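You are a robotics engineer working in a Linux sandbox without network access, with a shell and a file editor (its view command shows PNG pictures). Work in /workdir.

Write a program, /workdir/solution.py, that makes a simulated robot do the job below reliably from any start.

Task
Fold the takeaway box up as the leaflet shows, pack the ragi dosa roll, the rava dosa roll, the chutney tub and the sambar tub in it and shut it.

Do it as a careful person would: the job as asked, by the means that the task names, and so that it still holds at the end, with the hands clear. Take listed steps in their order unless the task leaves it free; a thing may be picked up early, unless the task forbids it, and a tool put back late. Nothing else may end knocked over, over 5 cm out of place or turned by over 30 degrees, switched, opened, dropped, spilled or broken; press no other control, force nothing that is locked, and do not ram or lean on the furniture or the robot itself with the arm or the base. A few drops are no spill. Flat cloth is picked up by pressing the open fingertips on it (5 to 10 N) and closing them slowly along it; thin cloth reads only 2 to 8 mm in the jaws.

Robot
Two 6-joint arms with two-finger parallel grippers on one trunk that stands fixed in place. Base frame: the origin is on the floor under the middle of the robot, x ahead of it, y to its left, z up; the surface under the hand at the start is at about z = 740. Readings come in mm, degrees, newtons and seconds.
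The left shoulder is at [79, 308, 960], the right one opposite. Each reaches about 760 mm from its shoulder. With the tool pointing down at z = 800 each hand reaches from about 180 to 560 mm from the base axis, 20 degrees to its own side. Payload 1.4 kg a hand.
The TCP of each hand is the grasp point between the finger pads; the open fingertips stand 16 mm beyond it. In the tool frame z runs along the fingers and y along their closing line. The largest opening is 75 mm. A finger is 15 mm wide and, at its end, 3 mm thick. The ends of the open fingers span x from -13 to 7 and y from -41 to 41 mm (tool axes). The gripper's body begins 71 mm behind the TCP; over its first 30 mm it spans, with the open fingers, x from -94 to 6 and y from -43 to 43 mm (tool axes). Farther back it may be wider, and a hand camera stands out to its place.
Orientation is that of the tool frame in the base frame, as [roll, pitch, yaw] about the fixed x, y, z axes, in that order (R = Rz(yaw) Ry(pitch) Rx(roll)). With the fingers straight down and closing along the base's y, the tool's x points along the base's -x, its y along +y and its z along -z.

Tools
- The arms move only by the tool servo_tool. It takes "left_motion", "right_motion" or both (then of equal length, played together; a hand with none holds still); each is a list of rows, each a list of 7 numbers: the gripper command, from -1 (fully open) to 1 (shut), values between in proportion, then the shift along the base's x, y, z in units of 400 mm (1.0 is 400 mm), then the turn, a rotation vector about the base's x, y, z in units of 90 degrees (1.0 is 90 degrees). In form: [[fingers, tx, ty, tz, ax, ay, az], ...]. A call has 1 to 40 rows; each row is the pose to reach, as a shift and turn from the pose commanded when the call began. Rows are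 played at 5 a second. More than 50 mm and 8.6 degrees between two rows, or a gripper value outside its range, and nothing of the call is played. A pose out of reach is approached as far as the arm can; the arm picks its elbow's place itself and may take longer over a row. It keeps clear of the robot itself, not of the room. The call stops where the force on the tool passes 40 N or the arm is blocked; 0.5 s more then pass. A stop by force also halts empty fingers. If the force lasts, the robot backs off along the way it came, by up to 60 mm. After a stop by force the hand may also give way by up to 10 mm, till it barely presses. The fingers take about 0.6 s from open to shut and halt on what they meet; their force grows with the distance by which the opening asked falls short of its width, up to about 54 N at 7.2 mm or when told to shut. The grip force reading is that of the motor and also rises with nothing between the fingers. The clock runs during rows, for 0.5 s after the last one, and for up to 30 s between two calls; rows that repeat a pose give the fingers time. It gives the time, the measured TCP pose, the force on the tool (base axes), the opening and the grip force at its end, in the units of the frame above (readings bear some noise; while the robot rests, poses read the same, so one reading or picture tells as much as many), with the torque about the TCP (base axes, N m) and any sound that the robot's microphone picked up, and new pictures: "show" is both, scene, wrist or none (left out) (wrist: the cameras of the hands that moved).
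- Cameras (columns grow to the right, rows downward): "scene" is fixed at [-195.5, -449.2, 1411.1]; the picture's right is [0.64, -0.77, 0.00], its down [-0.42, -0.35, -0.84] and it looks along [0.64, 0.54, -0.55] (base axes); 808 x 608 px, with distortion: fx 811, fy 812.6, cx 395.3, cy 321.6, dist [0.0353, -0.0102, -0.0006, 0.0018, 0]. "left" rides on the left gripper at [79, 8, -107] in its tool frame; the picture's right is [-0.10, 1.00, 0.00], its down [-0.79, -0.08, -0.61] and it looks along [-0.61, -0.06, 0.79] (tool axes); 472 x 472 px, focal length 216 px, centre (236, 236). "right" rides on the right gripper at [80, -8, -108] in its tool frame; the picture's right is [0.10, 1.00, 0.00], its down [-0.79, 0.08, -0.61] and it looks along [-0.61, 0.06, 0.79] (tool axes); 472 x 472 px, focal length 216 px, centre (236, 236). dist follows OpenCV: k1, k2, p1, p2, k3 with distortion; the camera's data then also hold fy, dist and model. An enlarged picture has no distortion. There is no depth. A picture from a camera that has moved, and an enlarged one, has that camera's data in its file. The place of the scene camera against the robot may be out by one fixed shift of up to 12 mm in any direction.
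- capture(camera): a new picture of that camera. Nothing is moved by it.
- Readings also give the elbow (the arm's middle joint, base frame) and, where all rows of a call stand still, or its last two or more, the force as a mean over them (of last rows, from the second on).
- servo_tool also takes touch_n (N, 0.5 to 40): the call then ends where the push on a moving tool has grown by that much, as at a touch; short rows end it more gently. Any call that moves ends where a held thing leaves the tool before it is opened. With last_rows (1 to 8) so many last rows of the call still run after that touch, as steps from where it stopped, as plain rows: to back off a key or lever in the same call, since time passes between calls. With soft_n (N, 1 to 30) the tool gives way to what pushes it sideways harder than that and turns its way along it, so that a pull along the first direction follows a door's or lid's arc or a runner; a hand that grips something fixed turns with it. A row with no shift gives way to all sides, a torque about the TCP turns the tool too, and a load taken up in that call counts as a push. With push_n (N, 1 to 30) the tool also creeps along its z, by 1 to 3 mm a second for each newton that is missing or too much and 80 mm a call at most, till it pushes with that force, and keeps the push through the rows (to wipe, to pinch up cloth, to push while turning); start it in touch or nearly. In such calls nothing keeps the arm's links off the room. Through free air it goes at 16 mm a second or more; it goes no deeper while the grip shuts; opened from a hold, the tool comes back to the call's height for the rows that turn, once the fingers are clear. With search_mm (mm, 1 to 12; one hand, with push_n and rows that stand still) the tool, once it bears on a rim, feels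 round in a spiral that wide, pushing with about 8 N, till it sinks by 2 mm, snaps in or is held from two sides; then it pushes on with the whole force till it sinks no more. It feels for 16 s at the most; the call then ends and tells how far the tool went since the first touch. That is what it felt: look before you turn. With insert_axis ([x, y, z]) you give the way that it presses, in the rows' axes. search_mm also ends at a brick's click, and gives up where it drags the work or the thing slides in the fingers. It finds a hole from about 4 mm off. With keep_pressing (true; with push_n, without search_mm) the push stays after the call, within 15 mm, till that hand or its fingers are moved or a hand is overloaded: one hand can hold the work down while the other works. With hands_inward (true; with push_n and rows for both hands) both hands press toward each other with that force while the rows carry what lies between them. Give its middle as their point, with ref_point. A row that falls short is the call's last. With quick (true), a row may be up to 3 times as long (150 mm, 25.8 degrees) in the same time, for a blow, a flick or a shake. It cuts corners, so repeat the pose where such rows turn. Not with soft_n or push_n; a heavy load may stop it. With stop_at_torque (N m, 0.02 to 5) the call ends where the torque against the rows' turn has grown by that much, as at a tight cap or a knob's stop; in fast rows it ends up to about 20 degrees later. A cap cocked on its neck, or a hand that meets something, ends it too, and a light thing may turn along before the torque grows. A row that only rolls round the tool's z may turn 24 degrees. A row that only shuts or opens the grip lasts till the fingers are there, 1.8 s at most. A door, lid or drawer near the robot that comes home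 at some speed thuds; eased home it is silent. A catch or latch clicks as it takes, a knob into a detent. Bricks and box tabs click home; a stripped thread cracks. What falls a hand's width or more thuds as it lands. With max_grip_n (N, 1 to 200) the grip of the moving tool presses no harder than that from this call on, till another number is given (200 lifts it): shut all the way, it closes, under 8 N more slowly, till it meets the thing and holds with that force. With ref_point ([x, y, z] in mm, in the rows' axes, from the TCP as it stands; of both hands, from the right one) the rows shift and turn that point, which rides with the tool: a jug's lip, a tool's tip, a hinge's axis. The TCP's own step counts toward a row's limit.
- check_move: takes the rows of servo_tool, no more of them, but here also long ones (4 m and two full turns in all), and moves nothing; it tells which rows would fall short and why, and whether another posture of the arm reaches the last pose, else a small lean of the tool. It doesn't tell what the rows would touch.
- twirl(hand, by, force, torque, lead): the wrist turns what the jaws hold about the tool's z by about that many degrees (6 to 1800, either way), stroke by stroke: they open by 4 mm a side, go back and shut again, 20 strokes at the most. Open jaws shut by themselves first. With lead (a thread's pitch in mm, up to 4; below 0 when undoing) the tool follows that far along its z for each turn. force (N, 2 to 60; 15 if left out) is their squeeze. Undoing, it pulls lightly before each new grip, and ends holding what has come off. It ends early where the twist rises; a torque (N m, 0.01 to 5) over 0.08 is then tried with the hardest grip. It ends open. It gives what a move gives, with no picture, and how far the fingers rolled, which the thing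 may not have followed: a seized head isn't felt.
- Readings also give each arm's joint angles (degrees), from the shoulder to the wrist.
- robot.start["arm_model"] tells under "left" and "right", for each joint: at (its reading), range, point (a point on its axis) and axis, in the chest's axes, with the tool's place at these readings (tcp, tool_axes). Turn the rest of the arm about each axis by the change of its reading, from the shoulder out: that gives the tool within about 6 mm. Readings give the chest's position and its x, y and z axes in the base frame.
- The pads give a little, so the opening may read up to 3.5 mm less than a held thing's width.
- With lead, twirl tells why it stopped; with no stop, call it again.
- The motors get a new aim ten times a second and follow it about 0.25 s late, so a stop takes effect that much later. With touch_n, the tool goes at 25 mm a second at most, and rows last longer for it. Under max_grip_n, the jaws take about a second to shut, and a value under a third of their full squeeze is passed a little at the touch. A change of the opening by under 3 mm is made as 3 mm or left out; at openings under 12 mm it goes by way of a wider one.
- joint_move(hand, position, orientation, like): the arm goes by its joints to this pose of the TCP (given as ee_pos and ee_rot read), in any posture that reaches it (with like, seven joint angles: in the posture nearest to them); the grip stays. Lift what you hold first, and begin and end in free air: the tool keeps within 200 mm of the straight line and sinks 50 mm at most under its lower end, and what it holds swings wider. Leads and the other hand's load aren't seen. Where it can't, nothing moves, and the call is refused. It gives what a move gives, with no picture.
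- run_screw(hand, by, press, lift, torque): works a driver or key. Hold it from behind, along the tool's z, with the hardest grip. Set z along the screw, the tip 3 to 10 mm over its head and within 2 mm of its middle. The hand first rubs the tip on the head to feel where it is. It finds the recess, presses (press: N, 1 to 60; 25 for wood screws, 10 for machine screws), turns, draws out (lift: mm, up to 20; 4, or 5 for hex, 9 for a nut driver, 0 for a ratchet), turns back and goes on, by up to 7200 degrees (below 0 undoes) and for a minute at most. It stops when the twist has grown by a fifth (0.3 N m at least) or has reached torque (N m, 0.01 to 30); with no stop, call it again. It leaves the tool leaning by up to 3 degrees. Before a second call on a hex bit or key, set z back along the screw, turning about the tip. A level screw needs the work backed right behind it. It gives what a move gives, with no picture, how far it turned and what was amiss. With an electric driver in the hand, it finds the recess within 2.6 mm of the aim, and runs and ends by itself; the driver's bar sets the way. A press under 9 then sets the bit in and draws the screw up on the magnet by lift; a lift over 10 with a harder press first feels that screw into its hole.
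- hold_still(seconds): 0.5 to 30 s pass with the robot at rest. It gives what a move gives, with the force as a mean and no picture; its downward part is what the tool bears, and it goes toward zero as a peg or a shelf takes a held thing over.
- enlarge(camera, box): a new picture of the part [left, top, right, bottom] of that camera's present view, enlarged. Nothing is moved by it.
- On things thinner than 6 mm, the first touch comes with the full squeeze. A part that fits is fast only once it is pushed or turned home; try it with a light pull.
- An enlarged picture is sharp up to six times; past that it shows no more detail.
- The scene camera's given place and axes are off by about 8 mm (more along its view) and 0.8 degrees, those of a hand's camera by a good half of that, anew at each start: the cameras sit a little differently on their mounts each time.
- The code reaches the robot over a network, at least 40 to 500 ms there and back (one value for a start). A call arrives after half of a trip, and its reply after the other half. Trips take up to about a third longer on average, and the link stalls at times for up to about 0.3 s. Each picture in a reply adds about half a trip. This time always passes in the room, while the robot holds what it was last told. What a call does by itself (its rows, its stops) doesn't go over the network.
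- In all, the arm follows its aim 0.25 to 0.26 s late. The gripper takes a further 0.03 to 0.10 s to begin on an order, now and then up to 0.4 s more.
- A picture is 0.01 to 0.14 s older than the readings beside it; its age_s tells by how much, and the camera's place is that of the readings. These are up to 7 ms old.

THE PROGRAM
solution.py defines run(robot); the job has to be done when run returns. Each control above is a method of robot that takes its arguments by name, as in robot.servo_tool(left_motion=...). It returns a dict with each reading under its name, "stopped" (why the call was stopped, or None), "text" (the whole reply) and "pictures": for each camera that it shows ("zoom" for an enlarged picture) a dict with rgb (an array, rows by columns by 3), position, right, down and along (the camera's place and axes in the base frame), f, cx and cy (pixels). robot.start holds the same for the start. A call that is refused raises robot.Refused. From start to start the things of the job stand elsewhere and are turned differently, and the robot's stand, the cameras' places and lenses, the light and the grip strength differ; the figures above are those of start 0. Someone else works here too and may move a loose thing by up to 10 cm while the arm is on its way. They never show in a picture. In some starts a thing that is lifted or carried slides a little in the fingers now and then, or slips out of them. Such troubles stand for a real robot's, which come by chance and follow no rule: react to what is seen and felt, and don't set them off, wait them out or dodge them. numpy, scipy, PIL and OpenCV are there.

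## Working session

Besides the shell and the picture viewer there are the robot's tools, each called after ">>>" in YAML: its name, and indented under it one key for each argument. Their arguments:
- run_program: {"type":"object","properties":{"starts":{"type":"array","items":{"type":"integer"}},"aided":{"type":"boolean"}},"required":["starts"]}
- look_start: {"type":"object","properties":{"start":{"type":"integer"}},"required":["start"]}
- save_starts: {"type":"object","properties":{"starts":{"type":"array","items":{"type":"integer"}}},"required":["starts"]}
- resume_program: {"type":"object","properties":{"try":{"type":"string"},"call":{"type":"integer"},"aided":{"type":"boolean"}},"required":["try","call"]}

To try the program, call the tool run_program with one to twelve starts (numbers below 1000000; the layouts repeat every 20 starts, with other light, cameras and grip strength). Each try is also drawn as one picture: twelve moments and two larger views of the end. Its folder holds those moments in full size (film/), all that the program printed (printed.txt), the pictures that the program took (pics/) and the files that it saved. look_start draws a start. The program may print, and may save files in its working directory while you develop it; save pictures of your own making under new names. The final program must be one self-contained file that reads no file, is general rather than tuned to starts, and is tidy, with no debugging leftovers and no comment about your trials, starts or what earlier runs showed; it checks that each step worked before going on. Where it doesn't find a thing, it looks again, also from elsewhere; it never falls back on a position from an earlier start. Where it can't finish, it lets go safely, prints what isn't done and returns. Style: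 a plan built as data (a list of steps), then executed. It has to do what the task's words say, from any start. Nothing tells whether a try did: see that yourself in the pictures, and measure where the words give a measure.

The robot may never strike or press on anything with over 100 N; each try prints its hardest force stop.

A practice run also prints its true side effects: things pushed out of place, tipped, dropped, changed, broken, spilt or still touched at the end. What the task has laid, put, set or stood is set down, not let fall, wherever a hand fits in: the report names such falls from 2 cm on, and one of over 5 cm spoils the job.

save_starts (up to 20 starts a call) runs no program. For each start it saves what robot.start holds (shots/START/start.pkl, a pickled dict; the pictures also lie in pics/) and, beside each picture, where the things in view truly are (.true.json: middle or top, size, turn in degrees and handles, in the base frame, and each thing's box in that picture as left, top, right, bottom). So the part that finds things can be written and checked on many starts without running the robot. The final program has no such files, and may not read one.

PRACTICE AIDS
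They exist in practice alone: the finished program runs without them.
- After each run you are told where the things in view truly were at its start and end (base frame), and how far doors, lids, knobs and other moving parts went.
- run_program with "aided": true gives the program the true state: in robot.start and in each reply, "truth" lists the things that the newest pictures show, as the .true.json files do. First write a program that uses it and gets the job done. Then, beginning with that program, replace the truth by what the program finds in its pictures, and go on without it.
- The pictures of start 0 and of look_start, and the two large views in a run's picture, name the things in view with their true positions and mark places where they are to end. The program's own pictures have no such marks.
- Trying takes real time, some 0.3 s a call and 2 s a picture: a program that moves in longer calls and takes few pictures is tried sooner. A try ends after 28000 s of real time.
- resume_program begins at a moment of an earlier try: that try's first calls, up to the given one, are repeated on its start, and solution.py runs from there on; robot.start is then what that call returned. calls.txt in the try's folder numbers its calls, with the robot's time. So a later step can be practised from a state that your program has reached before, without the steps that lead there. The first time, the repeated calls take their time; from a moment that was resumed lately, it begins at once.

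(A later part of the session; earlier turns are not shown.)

```bash
cd /workdir && cat s/a_kin.py s/b_box.py s/c_arms.py
```

```text
"""Fold a takeaway box, pack two dosa rolls and two tubs in it, and shut it.

Lengths are in mm, angles in degrees (joint angles in radians), forces in N.
A hand's pose is the point between its fingertips and the tool's axes.
"""
import collections
import contextlib
import itertools
import re

import cv2
import numpy as np
from scipy.spatial import cKDTree
from scipy.spatial.transform import Rotation

# ---------------------------------------------------------------- geometry

UP = np.array([0.0, 0.0, 1.0])


def cos(degrees):
    return np.cos(np.radians(degrees))


def sin(degrees):
    return np.sin(np.radians(degrees))


def wrap(degrees):
    return (degrees + 180) % 360 - 180


def dot(a, b):
    return np.sum(a * b, axis=-1)


def norm(v):
    return np.linalg.norm(v, axis=-1)


def unit(v):
    return np.asarray(v, float) / norm(v)[..., None]


def times(k, v):
    return np.asarray(k)[..., None] * v


def mix(a, b, degrees):
    """The direction that lies so many degrees from a toward b."""
    return times(cos(degrees), a) + times(sin(degrees), b)


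def heading(degrees):
    return mix(np.array([1.0, 0, 0]), np.array([0, 1.0, 0]), degrees)


def turn(axis, degrees):
    return Rotation.from_rotvec(times(np.radians(degrees), unit(axis))).as_matrix()


def aim(z, x):
    """Tool axes with the fingers along z and the camera toward x."""
    z, x = np.broadcast_arrays(unit(z), x)
    x = unit(x - times(dot(x, z), z))
    return np.stack([x, np.cross(z, x), z], axis=-1)


# -------------------------------------------------------------------- arms

HANDS = ("left", "right")
OTHER = {"left": "right", "right": "left"}
SHOULDER = {"left": np.array([60.0, 300, 960]), "right": np.array([60.0, -300, 960])}
OFFSET, UPPER_ARM, FOREARM, WRIST, CRANK = 20.0, 264.0, 252.2, 73.9, np.radians(13.8)
HAND = np.array([44.0, 0, 182.4])
TIP = np.array([0, 0, 16.0])
OPEN = 75.0
LIMITS = np.radians([[-110, 110], [-88, 118], [-90, 170], [-88, 88], [-88, 88], [-118, 118]])
STIFFNESS = np.array([280.0, 300, 280, 17, 15, 10])
FLEX = np.array([0.25, 0.25, 0.25, 0.1, 0.1, 0.1])  # share of a joint's lag by which its link bends unseen
ZEROS = {hand: np.zeros(6) for hand in HANDS}  # how far each joint stands beyond its reading, as the cameras tell
CHEST = np.array([30.0, 0, 864]), np.array([140.0, 420, 28])

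# Balls that cover a hand: x, y, distance behind the tips, radius, and the
# radius that the robot's own collision check keeps free.
FINGER_BALLS = np.array([(0, 2, 6, 6, 8), (-3, 3, 18, 9, 10), (-9, 3, 33, 12, 15), (-22, 6, 60, 17, 24),
                         (3, 2, 36, 9, 9), (6, 3, 56, 12, 12), (-8, 8, 72, 15, 15), (-55, 12, 80, 19, 20)], float)
BODY_BALLS = np.array([(-20, 20, 104, 25, 28), (-20, -20, 104, 25, 28), (-68, 20, 104, 26, 28),
                       (-68, -20, 104, 26, 28), (-44, 0, 145, 34, 34), (-44, 0, 185, 40, 42),
                       (80, 0, 123, 25, 26), (45, 0, 143, 12, 12), (15, 0, 160, 12, 12)], float)
HAND_BALLS = np.vstack([FINGER_BALLS, FINGER_BALLS * [1, -1, 1, 1, 1], BODY_BALLS])
JAW_SIDE = np.r_[np.ones(len(FINGER_BALLS)), -np.ones(len(FINGER_BALLS)), np.zeros(len(BODY_BALLS))]
ARM_RADII = [40, 54, 40, 40, 40, 50]
BEHIND = np.r_[HAND_BALLS[:, 2], [200] * len(ARM_RADII)]
RADII, GUARD_RADII = np.r_[HAND_BALLS[:, 3], ARM_RADII], np.r_[HAND_BALLS[:, 4], ARM_RADII]


def inverse(hand, tip, R, true=True):
    """Joint readings for these poses (true ones, or as the robot reckons them), and how much reach is left."""
    d = tip - R @ HAND - SHOULDER[hand]
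    azimuth = np.arctan2(d[..., 1], d[..., 0])
    out = heading(np.degrees(azimuth))
    side = np.cross(UP, out)
    z, x = R[..., 2], R[..., 0]
    link = unit(z - times(dot(z, side), side))
    d = d - WRIST * link - OFFSET * out
    span = norm(d)
    rise = np.arctan2(d[..., 2], dot(d, out)) + np.arccos(
        np.clip((UPPER_ARM ** 2 + span ** 2 - FOREARM ** 2) / (2 * UPPER_ARM * span), -1, 1))
    fore = np.arctan2(d[..., 2] - UPPER_ARM * np.sin(rise), dot(d, out) - UPPER_ARM * np.cos(rise))
    pitch = (fore - np.arctan2(link[..., 2], dot(link, out)) - CRANK + np.pi) % (2 * np.pi) - np.pi
    x0 = np.cross(side, link)
    q = [azimuth, np.pi / 2 - rise, rise - fore + CRANK, pitch, np.arcsin(np.clip(dot(z, side), -1, 1)),
         np.arctan2(dot(np.cross(x0, x), z), dot(x0, x))]
    return np.stack(q, axis=-1) - true * ZEROS[hand], UPPER_ARM + FOREARM - span


def forward(hand, q, true=True):
    """Tip, tool axes, and a point on each joint's axis with that axis."""
    q = np.moveaxis(np.degrees(q + true * ZEROS[hand]), -1, 0)
    out = heading(q[0])
    side = np.cross(UP, out)
    fore = 90 - q[1] - q[2] + np.degrees(CRANK)
    link = mix(out, UP, 90 - q[1] - q[2] - q[3])
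    shoulder = SHOULDER[hand] + OFFSET * out
    elbow = shoulder + UPPER_ARM * mix(out, UP, 90 - q[1])
    pitch = elbow + FOREARM * mix(out, UP, fore)
    wrist = pitch + WRIST * link
    z, x0 = mix(link, side, q[4]), np.cross(side, link)
    R = aim(z, mix(x0, np.cross(z, x0), q[5]))
    points = np.stack(np.broadcast_arrays(SHOULDER[hand], shoulder, elbow, pitch, wrist, wrist), axis=-2)
    axes = np.stack(np.broadcast_arrays(UP, side, side, side, -x0, z), axis=-2)
    return wrist + R @ HAND, R, points, axes


def levers(hand, q, at):
    """Joint torques (N m) for each newton along x, y and z at a point."""
    _, _, points, axes = forward(hand, q)
    return np.cross(axes, np.asarray(at)[..., None, :] - points) / 1000


def pushing(hand, tip, R, force, at=None):
    """The pose to command so that the soft arm, held at this pose, pushes with this force."""
    q, _ = inverse(hand, tip, R)
    torque = dot(levers(hand, q, tip if at is None else at), np.asarray(force, float)[..., None, :])
    return forward(hand, q + torque / STIFFNESS * (1 + FLEX))[:2]


def overhang(R):
    """How far the lowest corner of the shut fingers lies below their tip."""
    return np.maximum(13 * R[..., 2, 0], -7 * R[..., 2, 0]) + 3 * np.abs(R[..., 2, 1])


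def body(hand, tip, R, width):
    """Centres of the balls that cover the arm, and its margin to joint ends, reach and chest."""
    q, reach = inverse(hand, tip, R)
    _, _, points, axes = forward(hand, q)
    local = HAND_BALLS[:, :3] * [1, 1, -1] + times(times(np.asarray(width) / 2, JAW_SIDE), np.array([0, 1, 0]))
    on_hand = np.asarray(tip)[..., None, :] + local @ np.swapaxes(R, -1, -2)
    elbow, pitch = points[..., 2, :], points[..., 3, :]
    on_arm = [points[..., 4, :] + 66 * axes[..., 4, :]] + [pitch + (elbow - pitch) * k / 4 for k in range(5)]
    balls = np.concatenate([on_hand, np.stack(on_arm, axis=-2)], axis=-2)
    joints = 2 * np.degrees(np.minimum(q - LIMITS[:, 0], LIMITS[:, 1] - q)).min(axis=-1)
    chest = (norm(np.maximum(np.abs(balls - CHEST[0]) - CHEST[1], 0)) - GUARD_RADII).min(axis=-1) - 15
    return balls, np.minimum(np.minimum(joints, reach), chest)


def arm_gap(balls, others):
    """Room between one arm in each of its poses and the other in the worst of its poses."""
    flat, others = balls.reshape(-1, 3), others.reshape(-1, 3)
    squares = dot(flat, flat)[:, None] + dot(others, others) - 2 * flat @ others.T
    gaps = np.sqrt(np.maximum(squares, 0)) - np.resize(GUARD_RADII, len(others))
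    return (gaps.min(axis=1).reshape(balls.shape[:-1]) - GUARD_RADII).min(axis=-1) - 12


def clearance(balls, tree, skip_fingertips=False):
    """Room between an arm and a cloud of points."""
    room = tree.query(balls, distance_upper_bound=150)[0].clip(max=150) - RADII
    if skip_fingertips:
        room = room[..., BEHIND > 25]
    return room.min(axis=-1)


# ----------------------------------------------------------------- the box

# In the box's frame u runs across and v toward the lid, from the middle of the base.
CARD = 3.0
SIDE_U, END_V, EAR_V, WALL = 91.6, 96.5, 93.2, 53.1
LID_V, FLAP_V, WING_U = 149.6, 332.8, 87.0


def panel_table():
    """name: (parent, point on the crease, direction away from the crease, outline), all as it lies flat."""
    def strip(u0, v0, u1, v1):
        return [(-u0, v0), (u0, v0), (u1, v1), (-u1, v1)]

    table = {
        "base": (None, (0, 0), (0, 1), strip(SIDE_U, -END_V, SIDE_U, END_V)),
        "front wall": ("base", (0, -END_V), (0, -1), strip(93.5, -END_V, 93.5, -149.7)),
        "wall top": ("front wall", (0, -149.7), (0, -1), strip(89.5, -149.7, 89.5, -156.3)),
        "inner wall": ("wall top", (0, -156.3), (0, -1), strip(89.5, -156.3, 86.5, -207.5)),
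        "back wall": ("base", (0, END_V), (0, 1), strip(92, END_V, 92, LID_V)),
        "lid": ("back wall", (0, LID_V), (0, 1), strip(WING_U, LID_V, WING_U, FLAP_V)),
        "lid flap": ("lid", (0, FLAP_V), (0, 1), strip(82, FLAP_V, 70, 377)),
    }
    for s, side in SIDES.items():
        table[f"{side} side"] = ("base", (s * SIDE_U, 0), (s, 0),
                                 [(s * SIDE_U, -94), (s * 144.8, -94), (s * 144.8, 94), (s * SIDE_U, 94)])
        wing = [(WING_U, 155), (110, 167), (125, 184), (133, 204), (133, 307), (WING_U, 325)]
        table[f"{side} lid wing"] = ("lid", (s * WING_U, 0), (s, 0), [(s * u, v) for u, v in wing])
        for t, end in ENDS.items():
            ear = [(95, EAR_V), (143, EAR_V), (143, 133), (133, 153), (95, 153)]
            table[f"{side} {end} ear"] = (f"{side} side", (0, t * EAR_V), (0, t), [(s * u, t * v) for u, v in ear])
    return table


SIDES, ENDS = {1: "right", -1: "left"}, {-1: "front", 1: "back"}
PANELS = panel_table()
NAMES = list(PANELS)
PARENTS = [NAMES.index(parent or "base") for parent, _, _, _ in PANELS.values()]
CREASES = np.array([(*crease, 0.0) for _, crease, _, _ in PANELS.values()])
CREASE_LINES = np.array([(away[1], -away[0], 0.0) for _, _, away, _ in PANELS.values()])


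def signs(name):
    """On which side of the base a panel hangs, along u and along v."""
    return np.sign(np.mean(PANELS[name][3], axis=0)).astype(int).tolist()


def spread(outline, step=10):
    """Points all over a convex outline."""
    outline = np.array(outline, np.float32)
    rim = [np.linspace(a, b, int(norm(b - a) / step) + 1, endpoint=False)
           for a, b in zip(outline, np.roll(outline, -1, axis=0))]
    grid = itertools.product(*(np.arange(lo + step, hi, step) for lo, hi in zip(outline.min(0), outline.max(0))))
    inside = [p for p in grid if cv2.pointPolygonTest(outline, (float(p[0]), float(p[1])), False) > 0]
    return np.vstack(rim + [np.reshape(inside, (-1, 2))])


PANEL_POINTS = {name: spread(panel[3]) for name, panel in PANELS.items()}


class Box:
    """Where the box stands and how far each panel is folded."""

    def __init__(self, x, y, yaw, level, angles=None):
        self.origin, self.yaw, self.place = np.array([x, y, level], float), yaw, np.array([x, y, yaw], float)
        self.U, self.V = heading(yaw), heading(yaw + 90)
        self.angles, self.cache = {**dict.fromkeys(PANELS, 0.0), **(angles or {})}, None

    def moved(self, x, y, yaw):
        return Box(x, y, yaw, self.origin[2], self.angles)

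    def folded(self, angles):
        return Box(*self.origin[:2], self.yaw, self.origin[2], {**self.angles, **angles})

    def at(self, u, v, z=0.0):
        return self.origin + times(u, self.U) + times(v, self.V) + times(z, UP)

    def frames(self):
        """For each panel, the shift and axes that take its flat (u, v, 0) into the room."""
        if self.cache is None:
            bends = turn(CREASE_LINES, [self.angles[name] for name in NAMES])
            shifts, axes = [self.origin + UP * CARD / 2], [np.column_stack([self.U, self.V, UP])]
            for parent, crease, bend in zip(PARENTS[1:], CREASES[1:], bends[1:]):
                axes.append(axes[parent] @ bend)
                shifts.append(shifts[parent] + (axes[parent] - axes[-1]) @ crease)
            self.cache = np.array(shifts), np.array(axes)
        return self.cache

    def frame(self, name):
        return [part[NAMES.index(name)] for part in self.frames()]

    def on(self, name, flat):
        shift, axes = self.frame(name)
        return shift + np.asarray(flat, float) @ axes[:, :2].T

    def points(self, without=()):
        return np.vstack([self.on(name, PANEL_POINTS[name]) for name in PANELS if name not in without])

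    def change_to(self, other):
        """Shift and turn that take points on this box to the same points on the other."""
        spin = turn(UP, other.yaw - self.yaw)
        return other.origin - spin @ self.origin, spin


# ------------------------------------------------------------------ motion

ROW_MM, ROW_DEGREES, ROWS_A_CALL = 44.0, 7.5, 22
PARKED = {hand: (np.array([290.0, 400 * s, 900]), aim(-UP, heading(180))) for hand, s in zip(HANDS, (1, -1))}


class Trouble(Exception):
    """A step did not go as planned."""


def angle_between(R0, R1):
    return np.degrees(np.arccos(np.clip((np.sum(R0 * R1, axis=(-1, -2)) - 1) / 2, -1, 1)))


class Arms:
    """Moves the hands and tells where they are and what they feel."""

    def __init__(self, robot):
        self.robot, self.reading = robot, robot.start
        self.command = {hand: self.joints(hand) for hand in HANDS}
        self.bias = {hand: np.zeros(3) for hand in HANDS}  # what a hand's camera last saw of its place's error
        self.jaws = {hand: self.width(hand) for hand in HANDS}
        self.clicks = 0

    def joints(self, hand):
        R = Rotation.from_euler("xyz", self.reading[hand + "_ee_rot"], degrees=True).as_matrix()
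        return inverse(hand, self.reading[hand + "_ee_pos"] + R @ TIP, R, true=False)[0]

    def sent(self, hand):
        tip, R = forward(hand, self.command[hand])[:2]
        return tip + self.bias[hand], R

    def width(self, hand):
        return float(np.clip(self.reading[hand + "_width"], 0, OPEN))

    def pose(self, hand):
        q = self.joints(hand)
        tip, R = forward(hand, q - FLEX * (self.command[hand] - q))[:2]
        return tip + self.bias[hand], R

    def force(self, hand, at):
        """The force with which a hand pushes at a point, from how far its joints lag."""
        q, weight = self.joints(hand), np.array([1, 1, 1, 5, 5, 5])
        torque = (self.command[hand] - q) * STIFFNESS
        return np.linalg.lstsq(levers(hand, q, at) * weight[:, None], torque * weight, rcond=None)[0]

    def balls(self, hand):
        return body(hand, *self.sent(hand), self.jaws[hand])[0]

    def move(self, paths, step=ROW_MM, rest=0, carrying=False, **options):
        """Play each hand's list of (tip, axes, opening) together; what is left out stays as it is."""
        rows = {hand: [] for hand in paths}
        last = {hand: (*self.sent(hand), self.jaws[hand]) for hand in paths}
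        for i in range(max(map(len, paths.values()))):
            goals = {hand: tuple(old if new is None else new for old, new in
                                 itertools.zip_longest(last[hand], path[min(i, len(path) - 1)]))
                     for hand, path in paths.items()}
            count = int(max(max(norm(goals[hand][0] - last[hand][0]) / step,
                                angle_between(goals[hand][1], last[hand][1]) / ROW_DEGREES) for hand in paths)) + 1
            for hand, (tip, R, width) in goals.items():
                tip0, R0, _ = last[hand]
                swing = Rotation.from_matrix(R @ R0.T).as_rotvec()
                rows[hand] += [(tip0 + (tip - tip0) * k, Rotation.from_rotvec(swing * k).as_matrix() @ R0, width)
                               for k in np.arange(1, count + 1) / count]
            last = goals
        rows = {hand: way + way[-1:] * rest for hand, way in rows.items()}
        for first in range(0, len(next(iter(rows.values()))), ROWS_A_CALL):
            self.play({hand: way[first:first + ROWS_A_CALL] for hand, way in rows.items()}, step, carrying, options)

    def play(self, rows, step, carrying, options):
        motions, ends = {}, {}
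        for hand, way in rows.items():
            tips, R, widths = map(np.array, zip(*way))
            q = np.vstack([self.command[hand], inverse(hand, tips - self.bias[hand], R)[0]])
            tips, R = forward(hand, q, true=False)[:2]
            shifts, turns = tips - tips[0] - (R - R[0]) @ TIP, Rotation.from_matrix(R @ R[0].T).as_rotvec()
            motions[hand + "_motion"] = np.c_[1 - 2 * widths / OPEN, shifts[1:] / 400, turns[1:] / (np.pi / 2)].tolist()
            ends[hand] = q[-1]
        try:
            self.reading = self.robot.servo_tool(**motions, **options)
        except self.robot.Refused as refusal:
            raise Trouble(f"a move was refused: {refusal}")
        self.clicks += str(self.reading.get("heard")).count("click")
        stopped = self.reading["stopped"]
        short = [hand for hand in rows if hand + " hand out of reach" in self.reading["text"]]
        for hand, way in rows.items():
            self.command[hand] = self.joints(hand) if stopped or hand in short else ends[hand]
            self.jaws[hand] = way[-1][2]
        if stopped and "left the tool" in stopped and not carrying:
            row = int(re.search(r"row (\d+)", stopped).group(1))
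            self.move({hand: way[min(row, len(way)) - 1:] for hand, way in rows.items()}, step, 0, carrying, **options)
        elif stopped or short:
            raise Trouble(stopped or f"the {short[0]} hand fell short")

    def go(self, hand, *path, **options):
        self.move({hand: path}, **options)

    def travel(self, hand, tip, R, width, tree, level, load=None):
        """Go through free air, round whatever is in the way; load: points on a held thing, in the tool's axes."""
        carrying = load is not None
        if not carrying:
            self.command[hand] = self.joints(hand)
        self.bias[hand] = np.zeros(3)
        wide = max(width, self.width(hand))
        other = self.balls(OTHER[hand])

        def room(q):
            tips, axes = forward(hand, q)[:2]
            balls, margin = body(hand, tips, axes, wide)
            free = np.minimum(clearance(balls, tree), (balls[..., 2] - RADII).min(axis=-1) - level)
            if carrying:
                held = tips[:, None] + load @ np.swapaxes(axes, 1, 2)
                free = np.minimum(free, np.minimum(tree.query(held)[0] - 4, held[..., 2] - level).min(axis=-1))
            return np.stack([margin * 4, arm_gap(balls, other) * 2, free], axis=-1)

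        def line(stops, count):
            return np.concatenate([np.linspace(a, b, count) for a, b in zip(stops, stops[1:])])

        start, goal = self.command[hand], inverse(hand, tip, R)[0]
        needed = np.minimum(room(np.array([start, goal])).min(axis=0) - 2, 15)
        random = np.random.default_rng(0)
        routes = [[start, goal]]
        for spread_ in (0.1, 0.2, 0.35, 0.6):
            for shares in [(0.5,), (0.25,), (0.75,), (0.2, 0.8)] * 15:
                detour = random.normal(0, spread_, 6) + spread_ * np.array([0, -0.7, -0.4, 0, 0, 0])
                routes.append([start, *(start + (goal - start) * k + detour for k in shares), goal])
        route = next((r for r in routes if (room(line(r, 25)) >= needed).all()), None)
        if route is None:
            raise Trouble(f"the {hand} hand has no free way")
        tips, axes = forward(hand, line(route, 150))[:2]
        rows = np.cumsum(np.maximum(norm(np.diff(tips, axis=0)) / ROW_MM,
                                    angle_between(axes[1:], axes[:-1]) / ROW_DEGREES)) * 1.15
        picks = np.searchsorted(rows, np.arange(1, rows[-1]))
        self.go(hand, *((tips[i], axes[i], width) for i in picks), (tip, R, width), carrying=carrying)
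```

```bash
cd /workdir && cat s/d_eyes.py
```

```text
# ------------------------------------------------------------------ seeing

TABLE = 740.0
CAMERA = np.array([79.5, 0, -123.5])  # from the fingertips, in the tool's axes
FINGERTIPS = np.array([[5.5, -39, -2.5], [5.5, 39, -2.5]])  # where that camera sees the open fingers end
HAND_ERROR = np.array([0.7, 0.7, 0.7, 3, 3, 3])  # turn and shift that the joints' zeros leave unexplained
CARD_COLOUR = np.array([0.145, 0.255, np.log(180)])
ZERO_ERROR = np.radians([0.7, 0.8, 1, 2.5, 2.5, 4])
COLOURS = {"table": (0.6, 0.1, 0.25, 0.22), "green": (-0.5, 0.8, 0.35, 0.5), "orange": (0.56, 0.95, 0.22, 0.58),
           "golden": (0.31, 0.62, 0.17, 0.22), "brown": (0.235, 0.235, 0.065, 0.09), "steel": (0.05, 0.11, 0.09, 0.1)}


def ramp(value, low, high):
    return np.clip((value - low) / (high - low), 0, 1)


def edge_table():
    """Points along the panels' edges, and the half planes that bound each panel."""
    points, fences = [], np.zeros((len(NAMES), 6, 3))
    for index, (parent, crease, away, outline) in enumerate(PANELS.values()):
        outline = np.array(outline, float)
        for k, (a, b) in enumerate(zip(outline, np.roll(outline, -1, axis=0))):
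            out = unit((b - a)[::-1] * [1, -1])
            out *= np.sign(out @ (a - outline.mean(axis=0)))
            fences[index, k] = *out, out @ a
            if parent is None or abs((a - crease) @ away) + abs((b - crease) @ away) > 1:
                count = int(norm(b - a) / 8)
                points += [(index, *(a + (b - a) * (i + 0.5) / count), *unit(b - a)) for i in range(count)]
    points = np.array(points)
    return points[:, 0].astype(int), points[:, 1:3], points[:, 3:], fences


EDGE_PANEL, EDGE_POINT, EDGE_WAY, FENCES = edge_table()
CORNERS = np.array([(outline + outline[-1:] * 2)[:6] for _, _, _, outline in PANELS.values()])
HANGS_ON = np.eye(len(NAMES), dtype=bool)
for child, parent in enumerate(PARENTS):
    HANGS_ON[child] |= HANGS_ON[parent]


def sample(image, pixels):
    pixels = np.asarray(pixels, np.float32) - 0.5
    return cv2.remap(image, pixels.reshape(len(pixels), -1, 2), None, cv2.INTER_LINEAR).reshape(pixels.shape[:-1])


def colours(picture):
    """For each pixel, as logarithms: red over green, green over blue, and brightness."""
    rgb = picture["rgb"].astype(np.float32)
    if picture.get("dist") is not None:
        lens = np.array([[picture["f"], 0, picture["cx"]], [0, picture.get("fy", picture["f"]), picture["cy"]], [0, 0, 1]])
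        rgb = cv2.undistort(rgb, lens, np.array(picture["dist"], float))
    light = np.log(cv2.GaussianBlur(rgb, (0, 0), 0.8) + 4)
    return np.dstack([light[..., :2] - light[..., 1:], light.max(axis=-1)])


def tint_of(pictures):
    """A camera's colour cast: first guessed from the grey gripper, then told by the card."""
    pixels = np.array([colours(picture) for picture in pictures])
    card = np.median(pixels[:, 330:460, 190:290], axis=(0, 1, 2)) + CARD_COLOUR
    pixels = pixels[:, :240:2, ::2]
    for _ in range(4):
        near = pixels[(norm((pixels - card)[..., :2]) < 0.08) & (pixels[..., 2] > np.log(100))]
        card = np.median(near, axis=0) if len(near) > 500 else np.r_[card[:2], CARD_COLOUR[2]]
    return card - CARD_COLOUR


class View:
    """A picture from a hand's camera, sorted by colour, with the place from which it was taken."""

    def __init__(self, picture, hand, q, other_arm, tint, mount):
        self.f, self.centre = picture["f"], np.array([picture["cx"], picture["cy"]], float)
        tip, R = forward(hand, q, true=False)[:2]
        self.hand, self.q, self.mount, self.error = hand, q, mount, np.zeros(6)
        self.offset, self.facing = (picture["position"] - tip) @ R, [picture[k] for k in ("right", "down", "along")] @ R
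        self.shift(0)

        red, yellow, bright = np.moveaxis(colours(picture) - tint, -1, 0).astype(np.float32, order="C")
        shade = ramp(bright, np.log(150), np.log(100))
        self.red, self.yellow = red, yellow
        self.card = ramp(yellow - 0.09 * shade, 0.15, 0.22) * ramp(red - 0.3 * yellow, 0.42, 0.2) * ramp(red, -0.08, 0.06)
        self.slopes = [cv2.Sobel(bright, -1, dx, 1 - dx) / 8 for dx in (1, 0)]

        self.dark = (np.hypot(red, yellow - 0.03) < 0.19) & (bright < np.log(105))
        self.hidden = cv2.morphologyEx(self.dark.astype(np.uint8), cv2.MORPH_OPEN, np.ones((3, 3)))
        self.hide(other_arm, RADII + 6)

    def hide(self, centres, radii):
        """Leave out what these balls cover."""
        for pixel, depth, radius in zip(*self.project(centres), np.resize(radii, len(centres))):
            if depth > radius:
                cv2.circle(self.hidden, pixel.astype(int).tolist(), int(radius * self.f / depth), 1, -1)
        self.clear = 1 - cv2.dilate(self.hidden, np.ones((7, 7))).astype(np.float32)
        self.votes = cv2.resize((2 * self.card - 1) * (1 - self.hidden), None, fx=0.25, fy=0.25, interpolation=cv2.INTER_AREA)

    def shift(self, change):
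        """Correct the hand's pose: a turn about its fingertips (degrees) and a shift."""
        self.error = self.error + change
        tip, R, self.joint_points, self.joint_axes = forward(self.hand, self.q)
        self.tip, self.R = tip + self.error[3:], Rotation.from_rotvec(self.error[:3], degrees=True).as_matrix() @ R
        self.eye, self.axes = self.tip + self.R @ (self.offset + self.mount), self.facing @ self.R.T

    def like(self, colour):
        red, yellow, red_spread, yellow_spread = COLOURS[colour]
        return ramp(np.hypot((self.red - red) / red_spread, (self.yellow - yellow) / yellow_spread), 1.3, 0.7)

    def project(self, points):
        seen = (points - self.eye) @ self.axes.T
        return self.centre + self.f * seen[..., :2] / np.maximum(seen[..., 2:], 1), seen[..., 2]

    def rays(self, pixels):
        return (pixels - self.centre) / self.f @ self.axes[:2] + self.axes[2]

    def mount_error(self):
        """How far the camera sits from its given place, told by where the open fingertips show."""
        lines, sums = [], []
        for fingertip in self.tip + FINGERTIPS @ self.R.T:
            left, top = self.project(fingertip)[0].astype(int) - 26
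            rows, columns = np.nonzero(self.hidden[top:top + 52, left:left + 52])
            if not len(rows) or rows.min() < 2:
                return np.full(3, np.nan)
            top += rows.min() - 2
            rows, columns = np.nonzero(self.dark[top:top + 20, left:left + 52])
            end = [left + columns[rows <= rows.min() + 1].mean() + 0.5, top + rows.min()]
            ray = unit(self.rays(np.array(end)))
            lines.append(np.eye(3) - np.outer(ray, ray))
            sums.append(lines[-1] @ (fingertip - self.eye))
        return self.mount + np.linalg.solve(sum(lines), sum(sums)) @ self.R

    def cast(self, shifts, axes, pixels):
        """Which panel each pixel shows (-1 for none), and at what depth."""
        eye = np.einsum("pk,pkj->pj", self.eye - shifts, axes)[:, None]
        rays = self.rays(pixels) @ axes
        depth = -eye[..., 2] / (rays[..., 2] + 1e-9)
        flat = eye[..., :2] + times(depth, rays[..., :2])
        inside = (flat @ np.swapaxes(FENCES[..., :2], 1, 2) <= FENCES[:, None, :, 2] + 1).all(axis=-1)
        depth = np.where(inside & (depth > 0), depth, 1e6)
        return np.where(depth.min(axis=0) < 1e6, depth.argmin(axis=0), -1), depth.min(axis=0)

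    def edges(self, shifts, axes):
        """The box's edges that should show: panel, point, pixel, direction across, and whether it is an outline."""
        points = shifts[EDGE_PANEL] + np.einsum("nij,nj->ni", axes[EDGE_PANEL, :, :2], EDGE_POINT)
        pixels, depth = self.project(points)
        keep = (depth > 30) & (np.abs(pixels - self.centre) < self.centre - 4).all(axis=1)
        keep &= sample(self.clear, pixels) > 0.5
        panel, points, pixels, depth = EDGE_PANEL[keep], points[keep], pixels[keep], depth[keep]
        ways = np.einsum("nij,nj->ni", axes[panel, :, :2], EDGE_WAY[keep])
        across = unit((self.project(points + ways)[0] - pixels + 1e-9)[:, ::-1] * [1, -1])
        shown, reach = self.cast(shifts, axes, np.concatenate([pixels, pixels + 3 * across, pixels - 3 * across]))
        _, ahead, behind = shown.reshape(3, -1)
        outline = (ahead < 0) != (behind < 0)
        tilt = np.abs(dot(axes[ahead, :, 2], axes[behind, :, 2]))
        step = np.maximum(*(np.abs(dot(points - shifts[beside], axes[beside, :, 2])) for beside in (ahead, behind)))
        keep = (reach[:len(depth)] > depth - 4) & (outline | (tilt < cos(30)) | (step > 5))
        across *= np.where(behind < 0, -1, 1)[:, None]
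        faces = axes[panel, :, 2] * CARD / 2
        points = points + times(outline * np.sign(dot(self.project(points + faces)[0] - pixels, across)), faces)
        return panel[keep], points[keep], self.project(points[keep])[0], across[keep], outline[keep]

    def contrast(self, pixels, across, outline, reach):
        """How much each edge shows at each whole offset within reach."""
        if not len(pixels):
            return np.zeros((0, 2 * reach + 1))
        line = pixels[:, None] + np.arange(-reach - 3, reach + 4)[:, None] * across[:, None]
        slope = np.abs(sum(sample(image, line) * across[:, k:k + 1] for k, image in enumerate(self.slopes)))
        crease = np.tanh(cv2.filter2D(slope, -1, np.array([[1, 2, 3, 2, 1]]) / 9) / 0.05)
        card = sample(self.card, line)
        rim = cv2.filter2D(card, -1, np.array([[1, 2, 3, 0, -3, -2, -1]]) / 6)
        inner = crease * cv2.filter2D(card, -1, np.ones((1, 7)) / 7)
        return (np.where(outline[:, None], rim, inner) * sample(self.clear, line))[:, 3:-3]

    def support(self, shifts, axes):
        """How well each of the box's edges shows just where it should, and which of them are outlines."""
        _, _, pixels, across, outline = self.edges(shifts, axes)
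        return (self.contrast(pixels, across, outline, 2) * [0.8, 1, 1, 1, 0.8]).max(axis=1), outline

    def cover(self, shifts, axes):
        """The votes within the box's silhouette: 1 for card, -1 for something else, 0 where the robot is."""
        mask = np.zeros(self.votes.shape, np.uint8)
        pixels, depth = self.project(shifts[:, None] + CORNERS @ np.swapaxes(axes[..., :2], 1, 2))
        for outline in (pixels.clip(-8000, 8000) * 4 - 8).astype(np.int32)[depth.min(axis=1) > 5]:
            cv2.fillConvexPoly(mask, outline, 1, shift=4)
        return self.votes[mask > 0]


def refine(box, views, reaches, slack, drift=40.0, learn=False):
    """Move the box, its creases and the cameras till the model's edges lie on those in the pictures.

    slack: how far each crease may be off; drift: how far the box may be; learn: find the joints' zeros too.
    """
    start = np.r_[box.origin[:2], box.yaw, [box.angles[name] for name in NAMES]]
    spreads = np.r_[drift, drift, drift / 2.5, [slack.get(name, 0.7) for name in NAMES],
                    np.tile(ZERO_ERROR, 2), np.tile(HAND_ERROR, len(views))]
    now, zeros = start.copy(), len(start)
    for reach in reaches:
        shifts, axes = box.frames()
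        hinges, lines = shifts + np.einsum("pij,pj->pi", axes, CREASES), np.einsum("pij,pj->pi", axes, CREASE_LINES)
        lines[0] = 0
        normal = np.diag(spreads ** -2)
        pull = -np.concatenate([now - start, *ZEROS.values()] + [view.error for view in views]) / spreads ** 2
        for k, view in enumerate(views):
            panel, points, pixels, across, outline = view.edges(shifts, axes)
            contrast = view.contrast(pixels, across, outline, reach)
            offsets = np.arange(-reach, reach + 1)
            peak = np.argmax(contrast * (1 - 0.5 * np.abs(offsets) / reach), axis=1)
            near = np.maximum(contrast - 0.5 * contrast.max(axis=1, initial=0)[:, None], 0)
            near *= np.abs(offsets - offsets[peak, None]) <= 2
            miss = near @ offsets / (near.sum(axis=1) + 1e-6)
            weight = ramp(contrast[np.arange(len(peak)), peak], 0.25, 0.7) * np.where(outline, 1, 0.4 * (reach < 9))
            weight /= (1 + (3 * miss / reach) ** 2) * (2 + reach / 3) ** 2
            sideways = across @ view.axes[:2] - times(dot(across, pixels - view.centre) / view.f, view.axes[2])
            gain = times(view.f / view.project(points)[1], sideways)

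            def swing(pivots, directions):
                return dot(np.cross(points[:, None] - pivots, gain[:, None]), directions)

            J = np.zeros((len(panel), len(spreads)))
            J[:, :3] = np.c_[gain[:, :2], np.radians(swing(box.origin, UP))]
            J[:, 3:zeros] = np.radians(swing(hinges, lines)) * HANGS_ON[panel]
            J[:, zeros + 6 * HANDS.index(view.hand):][:, :6] = -swing(view.joint_points, view.joint_axes) * learn
            J[:, zeros + 12 + 6 * k:][:, :6] = -np.c_[np.radians(swing(view.tip, np.eye(3))), gain]
            normal += J.T @ times(weight, J)
            pull += J.T @ (weight * miss)
        change = np.linalg.solve(normal, pull)
        now += change[:zeros]
        parts = change[zeros:].reshape(-1, 6)
        for hand, part in zip(HANDS, parts):
            ZEROS[hand] += part * learn
        for view, part in zip(views, parts[2:]):
            view.shift(part)
        box = Box(*now[:3], box.origin[2], dict(zip(NAMES, now[3:])))
    return box


def calibrate(box, views):
    """Fit the box and the joints' zeros, afresh, to pictures from many postures."""
    for zeros in ZEROS.values():
        zeros[:] = 0
    for view in views:
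        view.shift(-view.error)
    return refine(box, views, (24, 16, 16, 12, 12, 8, 8, 5, 4, 3, 3), {}, learn=True)


def overlap(box, views):
    return sum(view.cover(*box.frames()).sum() for view in views)


def likeness(box, views):
    return overlap(box, views) + sum(3 * np.sum(view.support(*box.frames())[0] - 0.35) for view in views)


def fits(box, view):
    """How well a picture bears the box out, from 0 to 1; a picture that shows none of it says nothing against it."""
    votes, (support, outline) = view.cover(*box.frames()), view.support(*box.frames())
    return min((votes.sum() + 40) / (np.abs(votes).sum() + 40), (support[outline].sum() + 8) / (outline.sum() + 8))


def slide(box, views):
    """Shift and turn the box, in ever smaller steps, till it covers the most card."""
    for step in np.repeat((48, 24, 12, 6), 3):
        moves = np.array(list(itertools.product((0, -step, step), repeat=3))) * [1, 1, 0.25]
        box = max((box.moved(*box.place + move) for move in moves), key=lambda box: overlap(box, views))
    return box


ANY_ANGLE = np.arange(-80, 161, 5)
FRONT_CREASES = {"front wall": range(0, 91, 10), "wall top": (0, 30, 55, 75, 90), "inner wall": (0, 30, 50, 70, 90)}
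BACK_CREASES = {"back wall": range(0, 91, 6), "lid": range(-10, 96, 5)}
ALL_CREASES = [BACK_CREASES, FRONT_CREASES] + [{name: ANY_ANGLE} for name in NAMES[1:] if name not in {**BACK_CREASES, **FRONT_CREASES}]


def scan(box, views, loose):
    """Try the loose creases at all their angles. loose: groups of {crease: angles} that are tried together."""
    for group in loose:
        options = [box] + [box.folded(dict(zip(group, angles))) for angles in itertools.product(*group.values())]
        options[1:] = sorted(options[1:], key=lambda box: -overlap(box, views))[:60]
        box = options[np.argmax([likeness(option, views) + 6 * (option is box) for option in options])]
    return box


def find_again(box, views, loose):
    """The box as the pictures show it, from a guess of its place and its creases."""
    slack = {**dict.fromkeys(NAMES, 2.0), **{name: 10.0 for group in loose for name in group}}
    scanned, found = scan(box, views, loose), []
    for guess in (box, scanned, slide(box, views), slide(scanned, views)):
        for view in views:
            view.shift(-view.error)
        guess = scan(refine(guess, views, (14, 10, 7, 5), slack), views, loose)
        guess = refine(guess, views, (8, 5, 4, 3), slack)
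        found.append((likeness(guess, views), guess))
    return refine(max(found, key=lambda pair: pair[0])[1], views, (4, 3, 3), slack)


# The table as seen from above.
GRAIN = 4.0
GRID = np.stack(np.meshgrid(np.arange(60, 960, GRAIN), np.arange(-760, 760, GRAIN), indexing="ij"), axis=-1)


def from_above(views, layer, height):
    """A colour layer of the pictures, laid on a level plane; near pictures count most."""
    points, total, weight = np.dstack([GRID, np.full(GRID.shape[:2], height)]), 0, 1e-3
    for view in views:
        pixels, depth = view.project(points)
        share = sample(view.clear, pixels) * (depth > 0) * (300 / norm(points - view.eye)) ** 4
        total, weight = total + share * sample(layer(view).astype(np.float32), pixels), weight + share
    return (total / weight).astype(np.float32)


def stencil(reach, shape):
    """A function of a thing's own (u, v), drawn at the grid's grain."""
    line = GRAIN * np.arange(-(reach // GRAIN), reach // GRAIN + 1)
    return shape(*np.meshgrid(line, line, indexing="ij")).astype(np.float32)


def match(pairs, yaws):
    """The (x, y, yaw) at which stencils lie best on their maps, and how well."""
    best = (-np.inf, None)
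    for yaw in yaws:
        score = 0
        for layer, shape in pairs:
            spin = cv2.getRotationMatrix2D((len(shape) // 2,) * 2, float(yaw), 1)
            score = score + cv2.filter2D(layer, -1, cv2.warpAffine(shape, spin, shape.shape), borderType=cv2.BORDER_CONSTANT)
        if score.max() > best[0]:
            row, column = np.unravel_index(np.argmax(score), score.shape)
            near = np.s_[max(row - 2, 0):row + 3, max(column - 2, 0):column + 3]
            peak = np.maximum(score[near] - score.max() + 0.1 * abs(score.max()), 1e-9)
            best = (score.max(), np.r_[np.tensordot(peak, GRID[near]) / peak.sum(), yaw])
    return best[1], best[0]


def inside_less_round(inside, round_):
    return inside / inside.sum() - round_ / round_.sum()


def blank_shape(u, v):
    beyond = np.stack([u, v], axis=-1) @ FENCES[:, None, :, :2].swapaxes(2, 3) - FENCES[:, None, None, :, 2]
    beyond = beyond.max(axis=-1).min(axis=0)
    return inside_less_round(beyond < 3, (beyond >= 3) & (beyond < 30))


def lid_shape(u, v):
    return inside_less_round(np.abs(np.hypot(u, v) - 21) < 6, np.abs(np.hypot(u, v) - 36) < 5)


def band_shape(u, v):
    return inside_less_round((np.abs(u) < 15) & (np.abs(v) < 15), np.abs(np.hypot(u, v) - 30) < 6)


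def roll_shape(u, v):
    beyond = np.maximum(np.abs(u) - 16, np.abs(v) - 70)
    return inside_less_round((beyond < -1) & (np.abs(v) > 22), np.abs(beyond - 8) < 5)


def platter_shape(u, v):
    beyond = np.maximum(np.abs(u) - 62, np.abs(v) - 92)
    return inside_less_round(beyond < 0, np.abs(beyond - 12) < 9)


ROLL, TUB, PLATTER = (32, 140, 25), (56, 56, 28), (125, 185, 8)
# name: size, height at which it shows, and the colours that it shows, each with its weight and shape
LOOKS = {
    "ragi dosa roll": (ROLL, 21, [("green", 0.5, band_shape), ("brown", 0.5, roll_shape)]),
    "rava dosa roll": (ROLL, 21, [("green", 0.5, band_shape), ("golden", 0.5, roll_shape)]),
    "chutney tub": (TUB, 28, [("green", 1, lid_shape)]),
    "sambar tub": (TUB, 28, [("orange", 1, lid_shape)]),
    "platter": (PLATTER, 6, [("table", -0.7, platter_shape), ("steel", 0.6, platter_shape)]),
}


class Thing:
    """A roll, a tub or the platter: where it lies; a roll's length is square to its yaw."""

    def __init__(self, name, x, y, yaw, bottom):
        self.size, self.yaw, self.foot = np.array(LOOKS[name][0], float), yaw, np.array([x, y, bottom])
        local = np.array(list(itertools.product(*(np.linspace(-s / 2, s / 2, int(s / 12) + 2) for s in self.size))))
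        if "tub" in name:
            local[:, :2] *= np.minimum(1, self.size[0] / 2 / (norm(local[:, :2]) + 1e-6))[:, None]
        self.points = self.foot + UP * self.size[2] / 2 + local @ turn(UP, yaw).T


def spot(name, views):
    """Where the pictures show a thing, as (x, y, yaw), and how surely."""
    size, height, marks = LOOKS[name]
    pairs = [(weight * from_above(views, lambda view: view.like(colour), TABLE + height), stencil(size[1] * 0.6 + 25, shape))
             for colour, weight, shape in marks]
    pose, score = match(pairs, [0] if size is TUB else range(0, 180, 8))
    return match(pairs, pose[2] + np.arange(-6, 6.1, 1.5)) if size is not TUB else (pose, score)


def read_table(views, taken):
    """The x of the table's near edge, and points on whatever stands up behind the things that are known."""
    table = from_above(views, lambda view: view.like("table"), TABLE) > 0.4
    table = cv2.morphologyEx(table.astype(np.uint8), cv2.MORPH_OPEN, np.ones((3, 3)))
    labels, stats = cv2.connectedComponentsWithStats(table)[1:3]
    table = table * (stats[labels, cv2.CC_STAT_AREA] > 1500)
    top = cv2.fillConvexPoly(np.zeros_like(table), cv2.convexHull(cv2.findNonZero(table)), 1)
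    edge = GRID[np.argmax(top.sum(axis=1) > 0.6 * top.sum(axis=1).max()), 0, 0]
    strange = cv2.erode(top, np.ones((9, 9))) & (1 - table) & (GRID[..., 0] > edge + 250)
    strange = cv2.morphologyEx(strange & (cKDTree(taken[:, :2]).query(GRID)[0] > 14), cv2.MORPH_OPEN, np.ones((9, 9)))
    columns = np.nonzero(strange.any(axis=0))[0][::3]
    foot = np.c_[GRID[np.argmax(strange[:, columns], axis=0), columns], np.full(len(columns), TABLE)]
    return edge, np.vstack([foot + rise * np.array([0.3, 0, 1]) for rise in range(0, 300, 15)])
```

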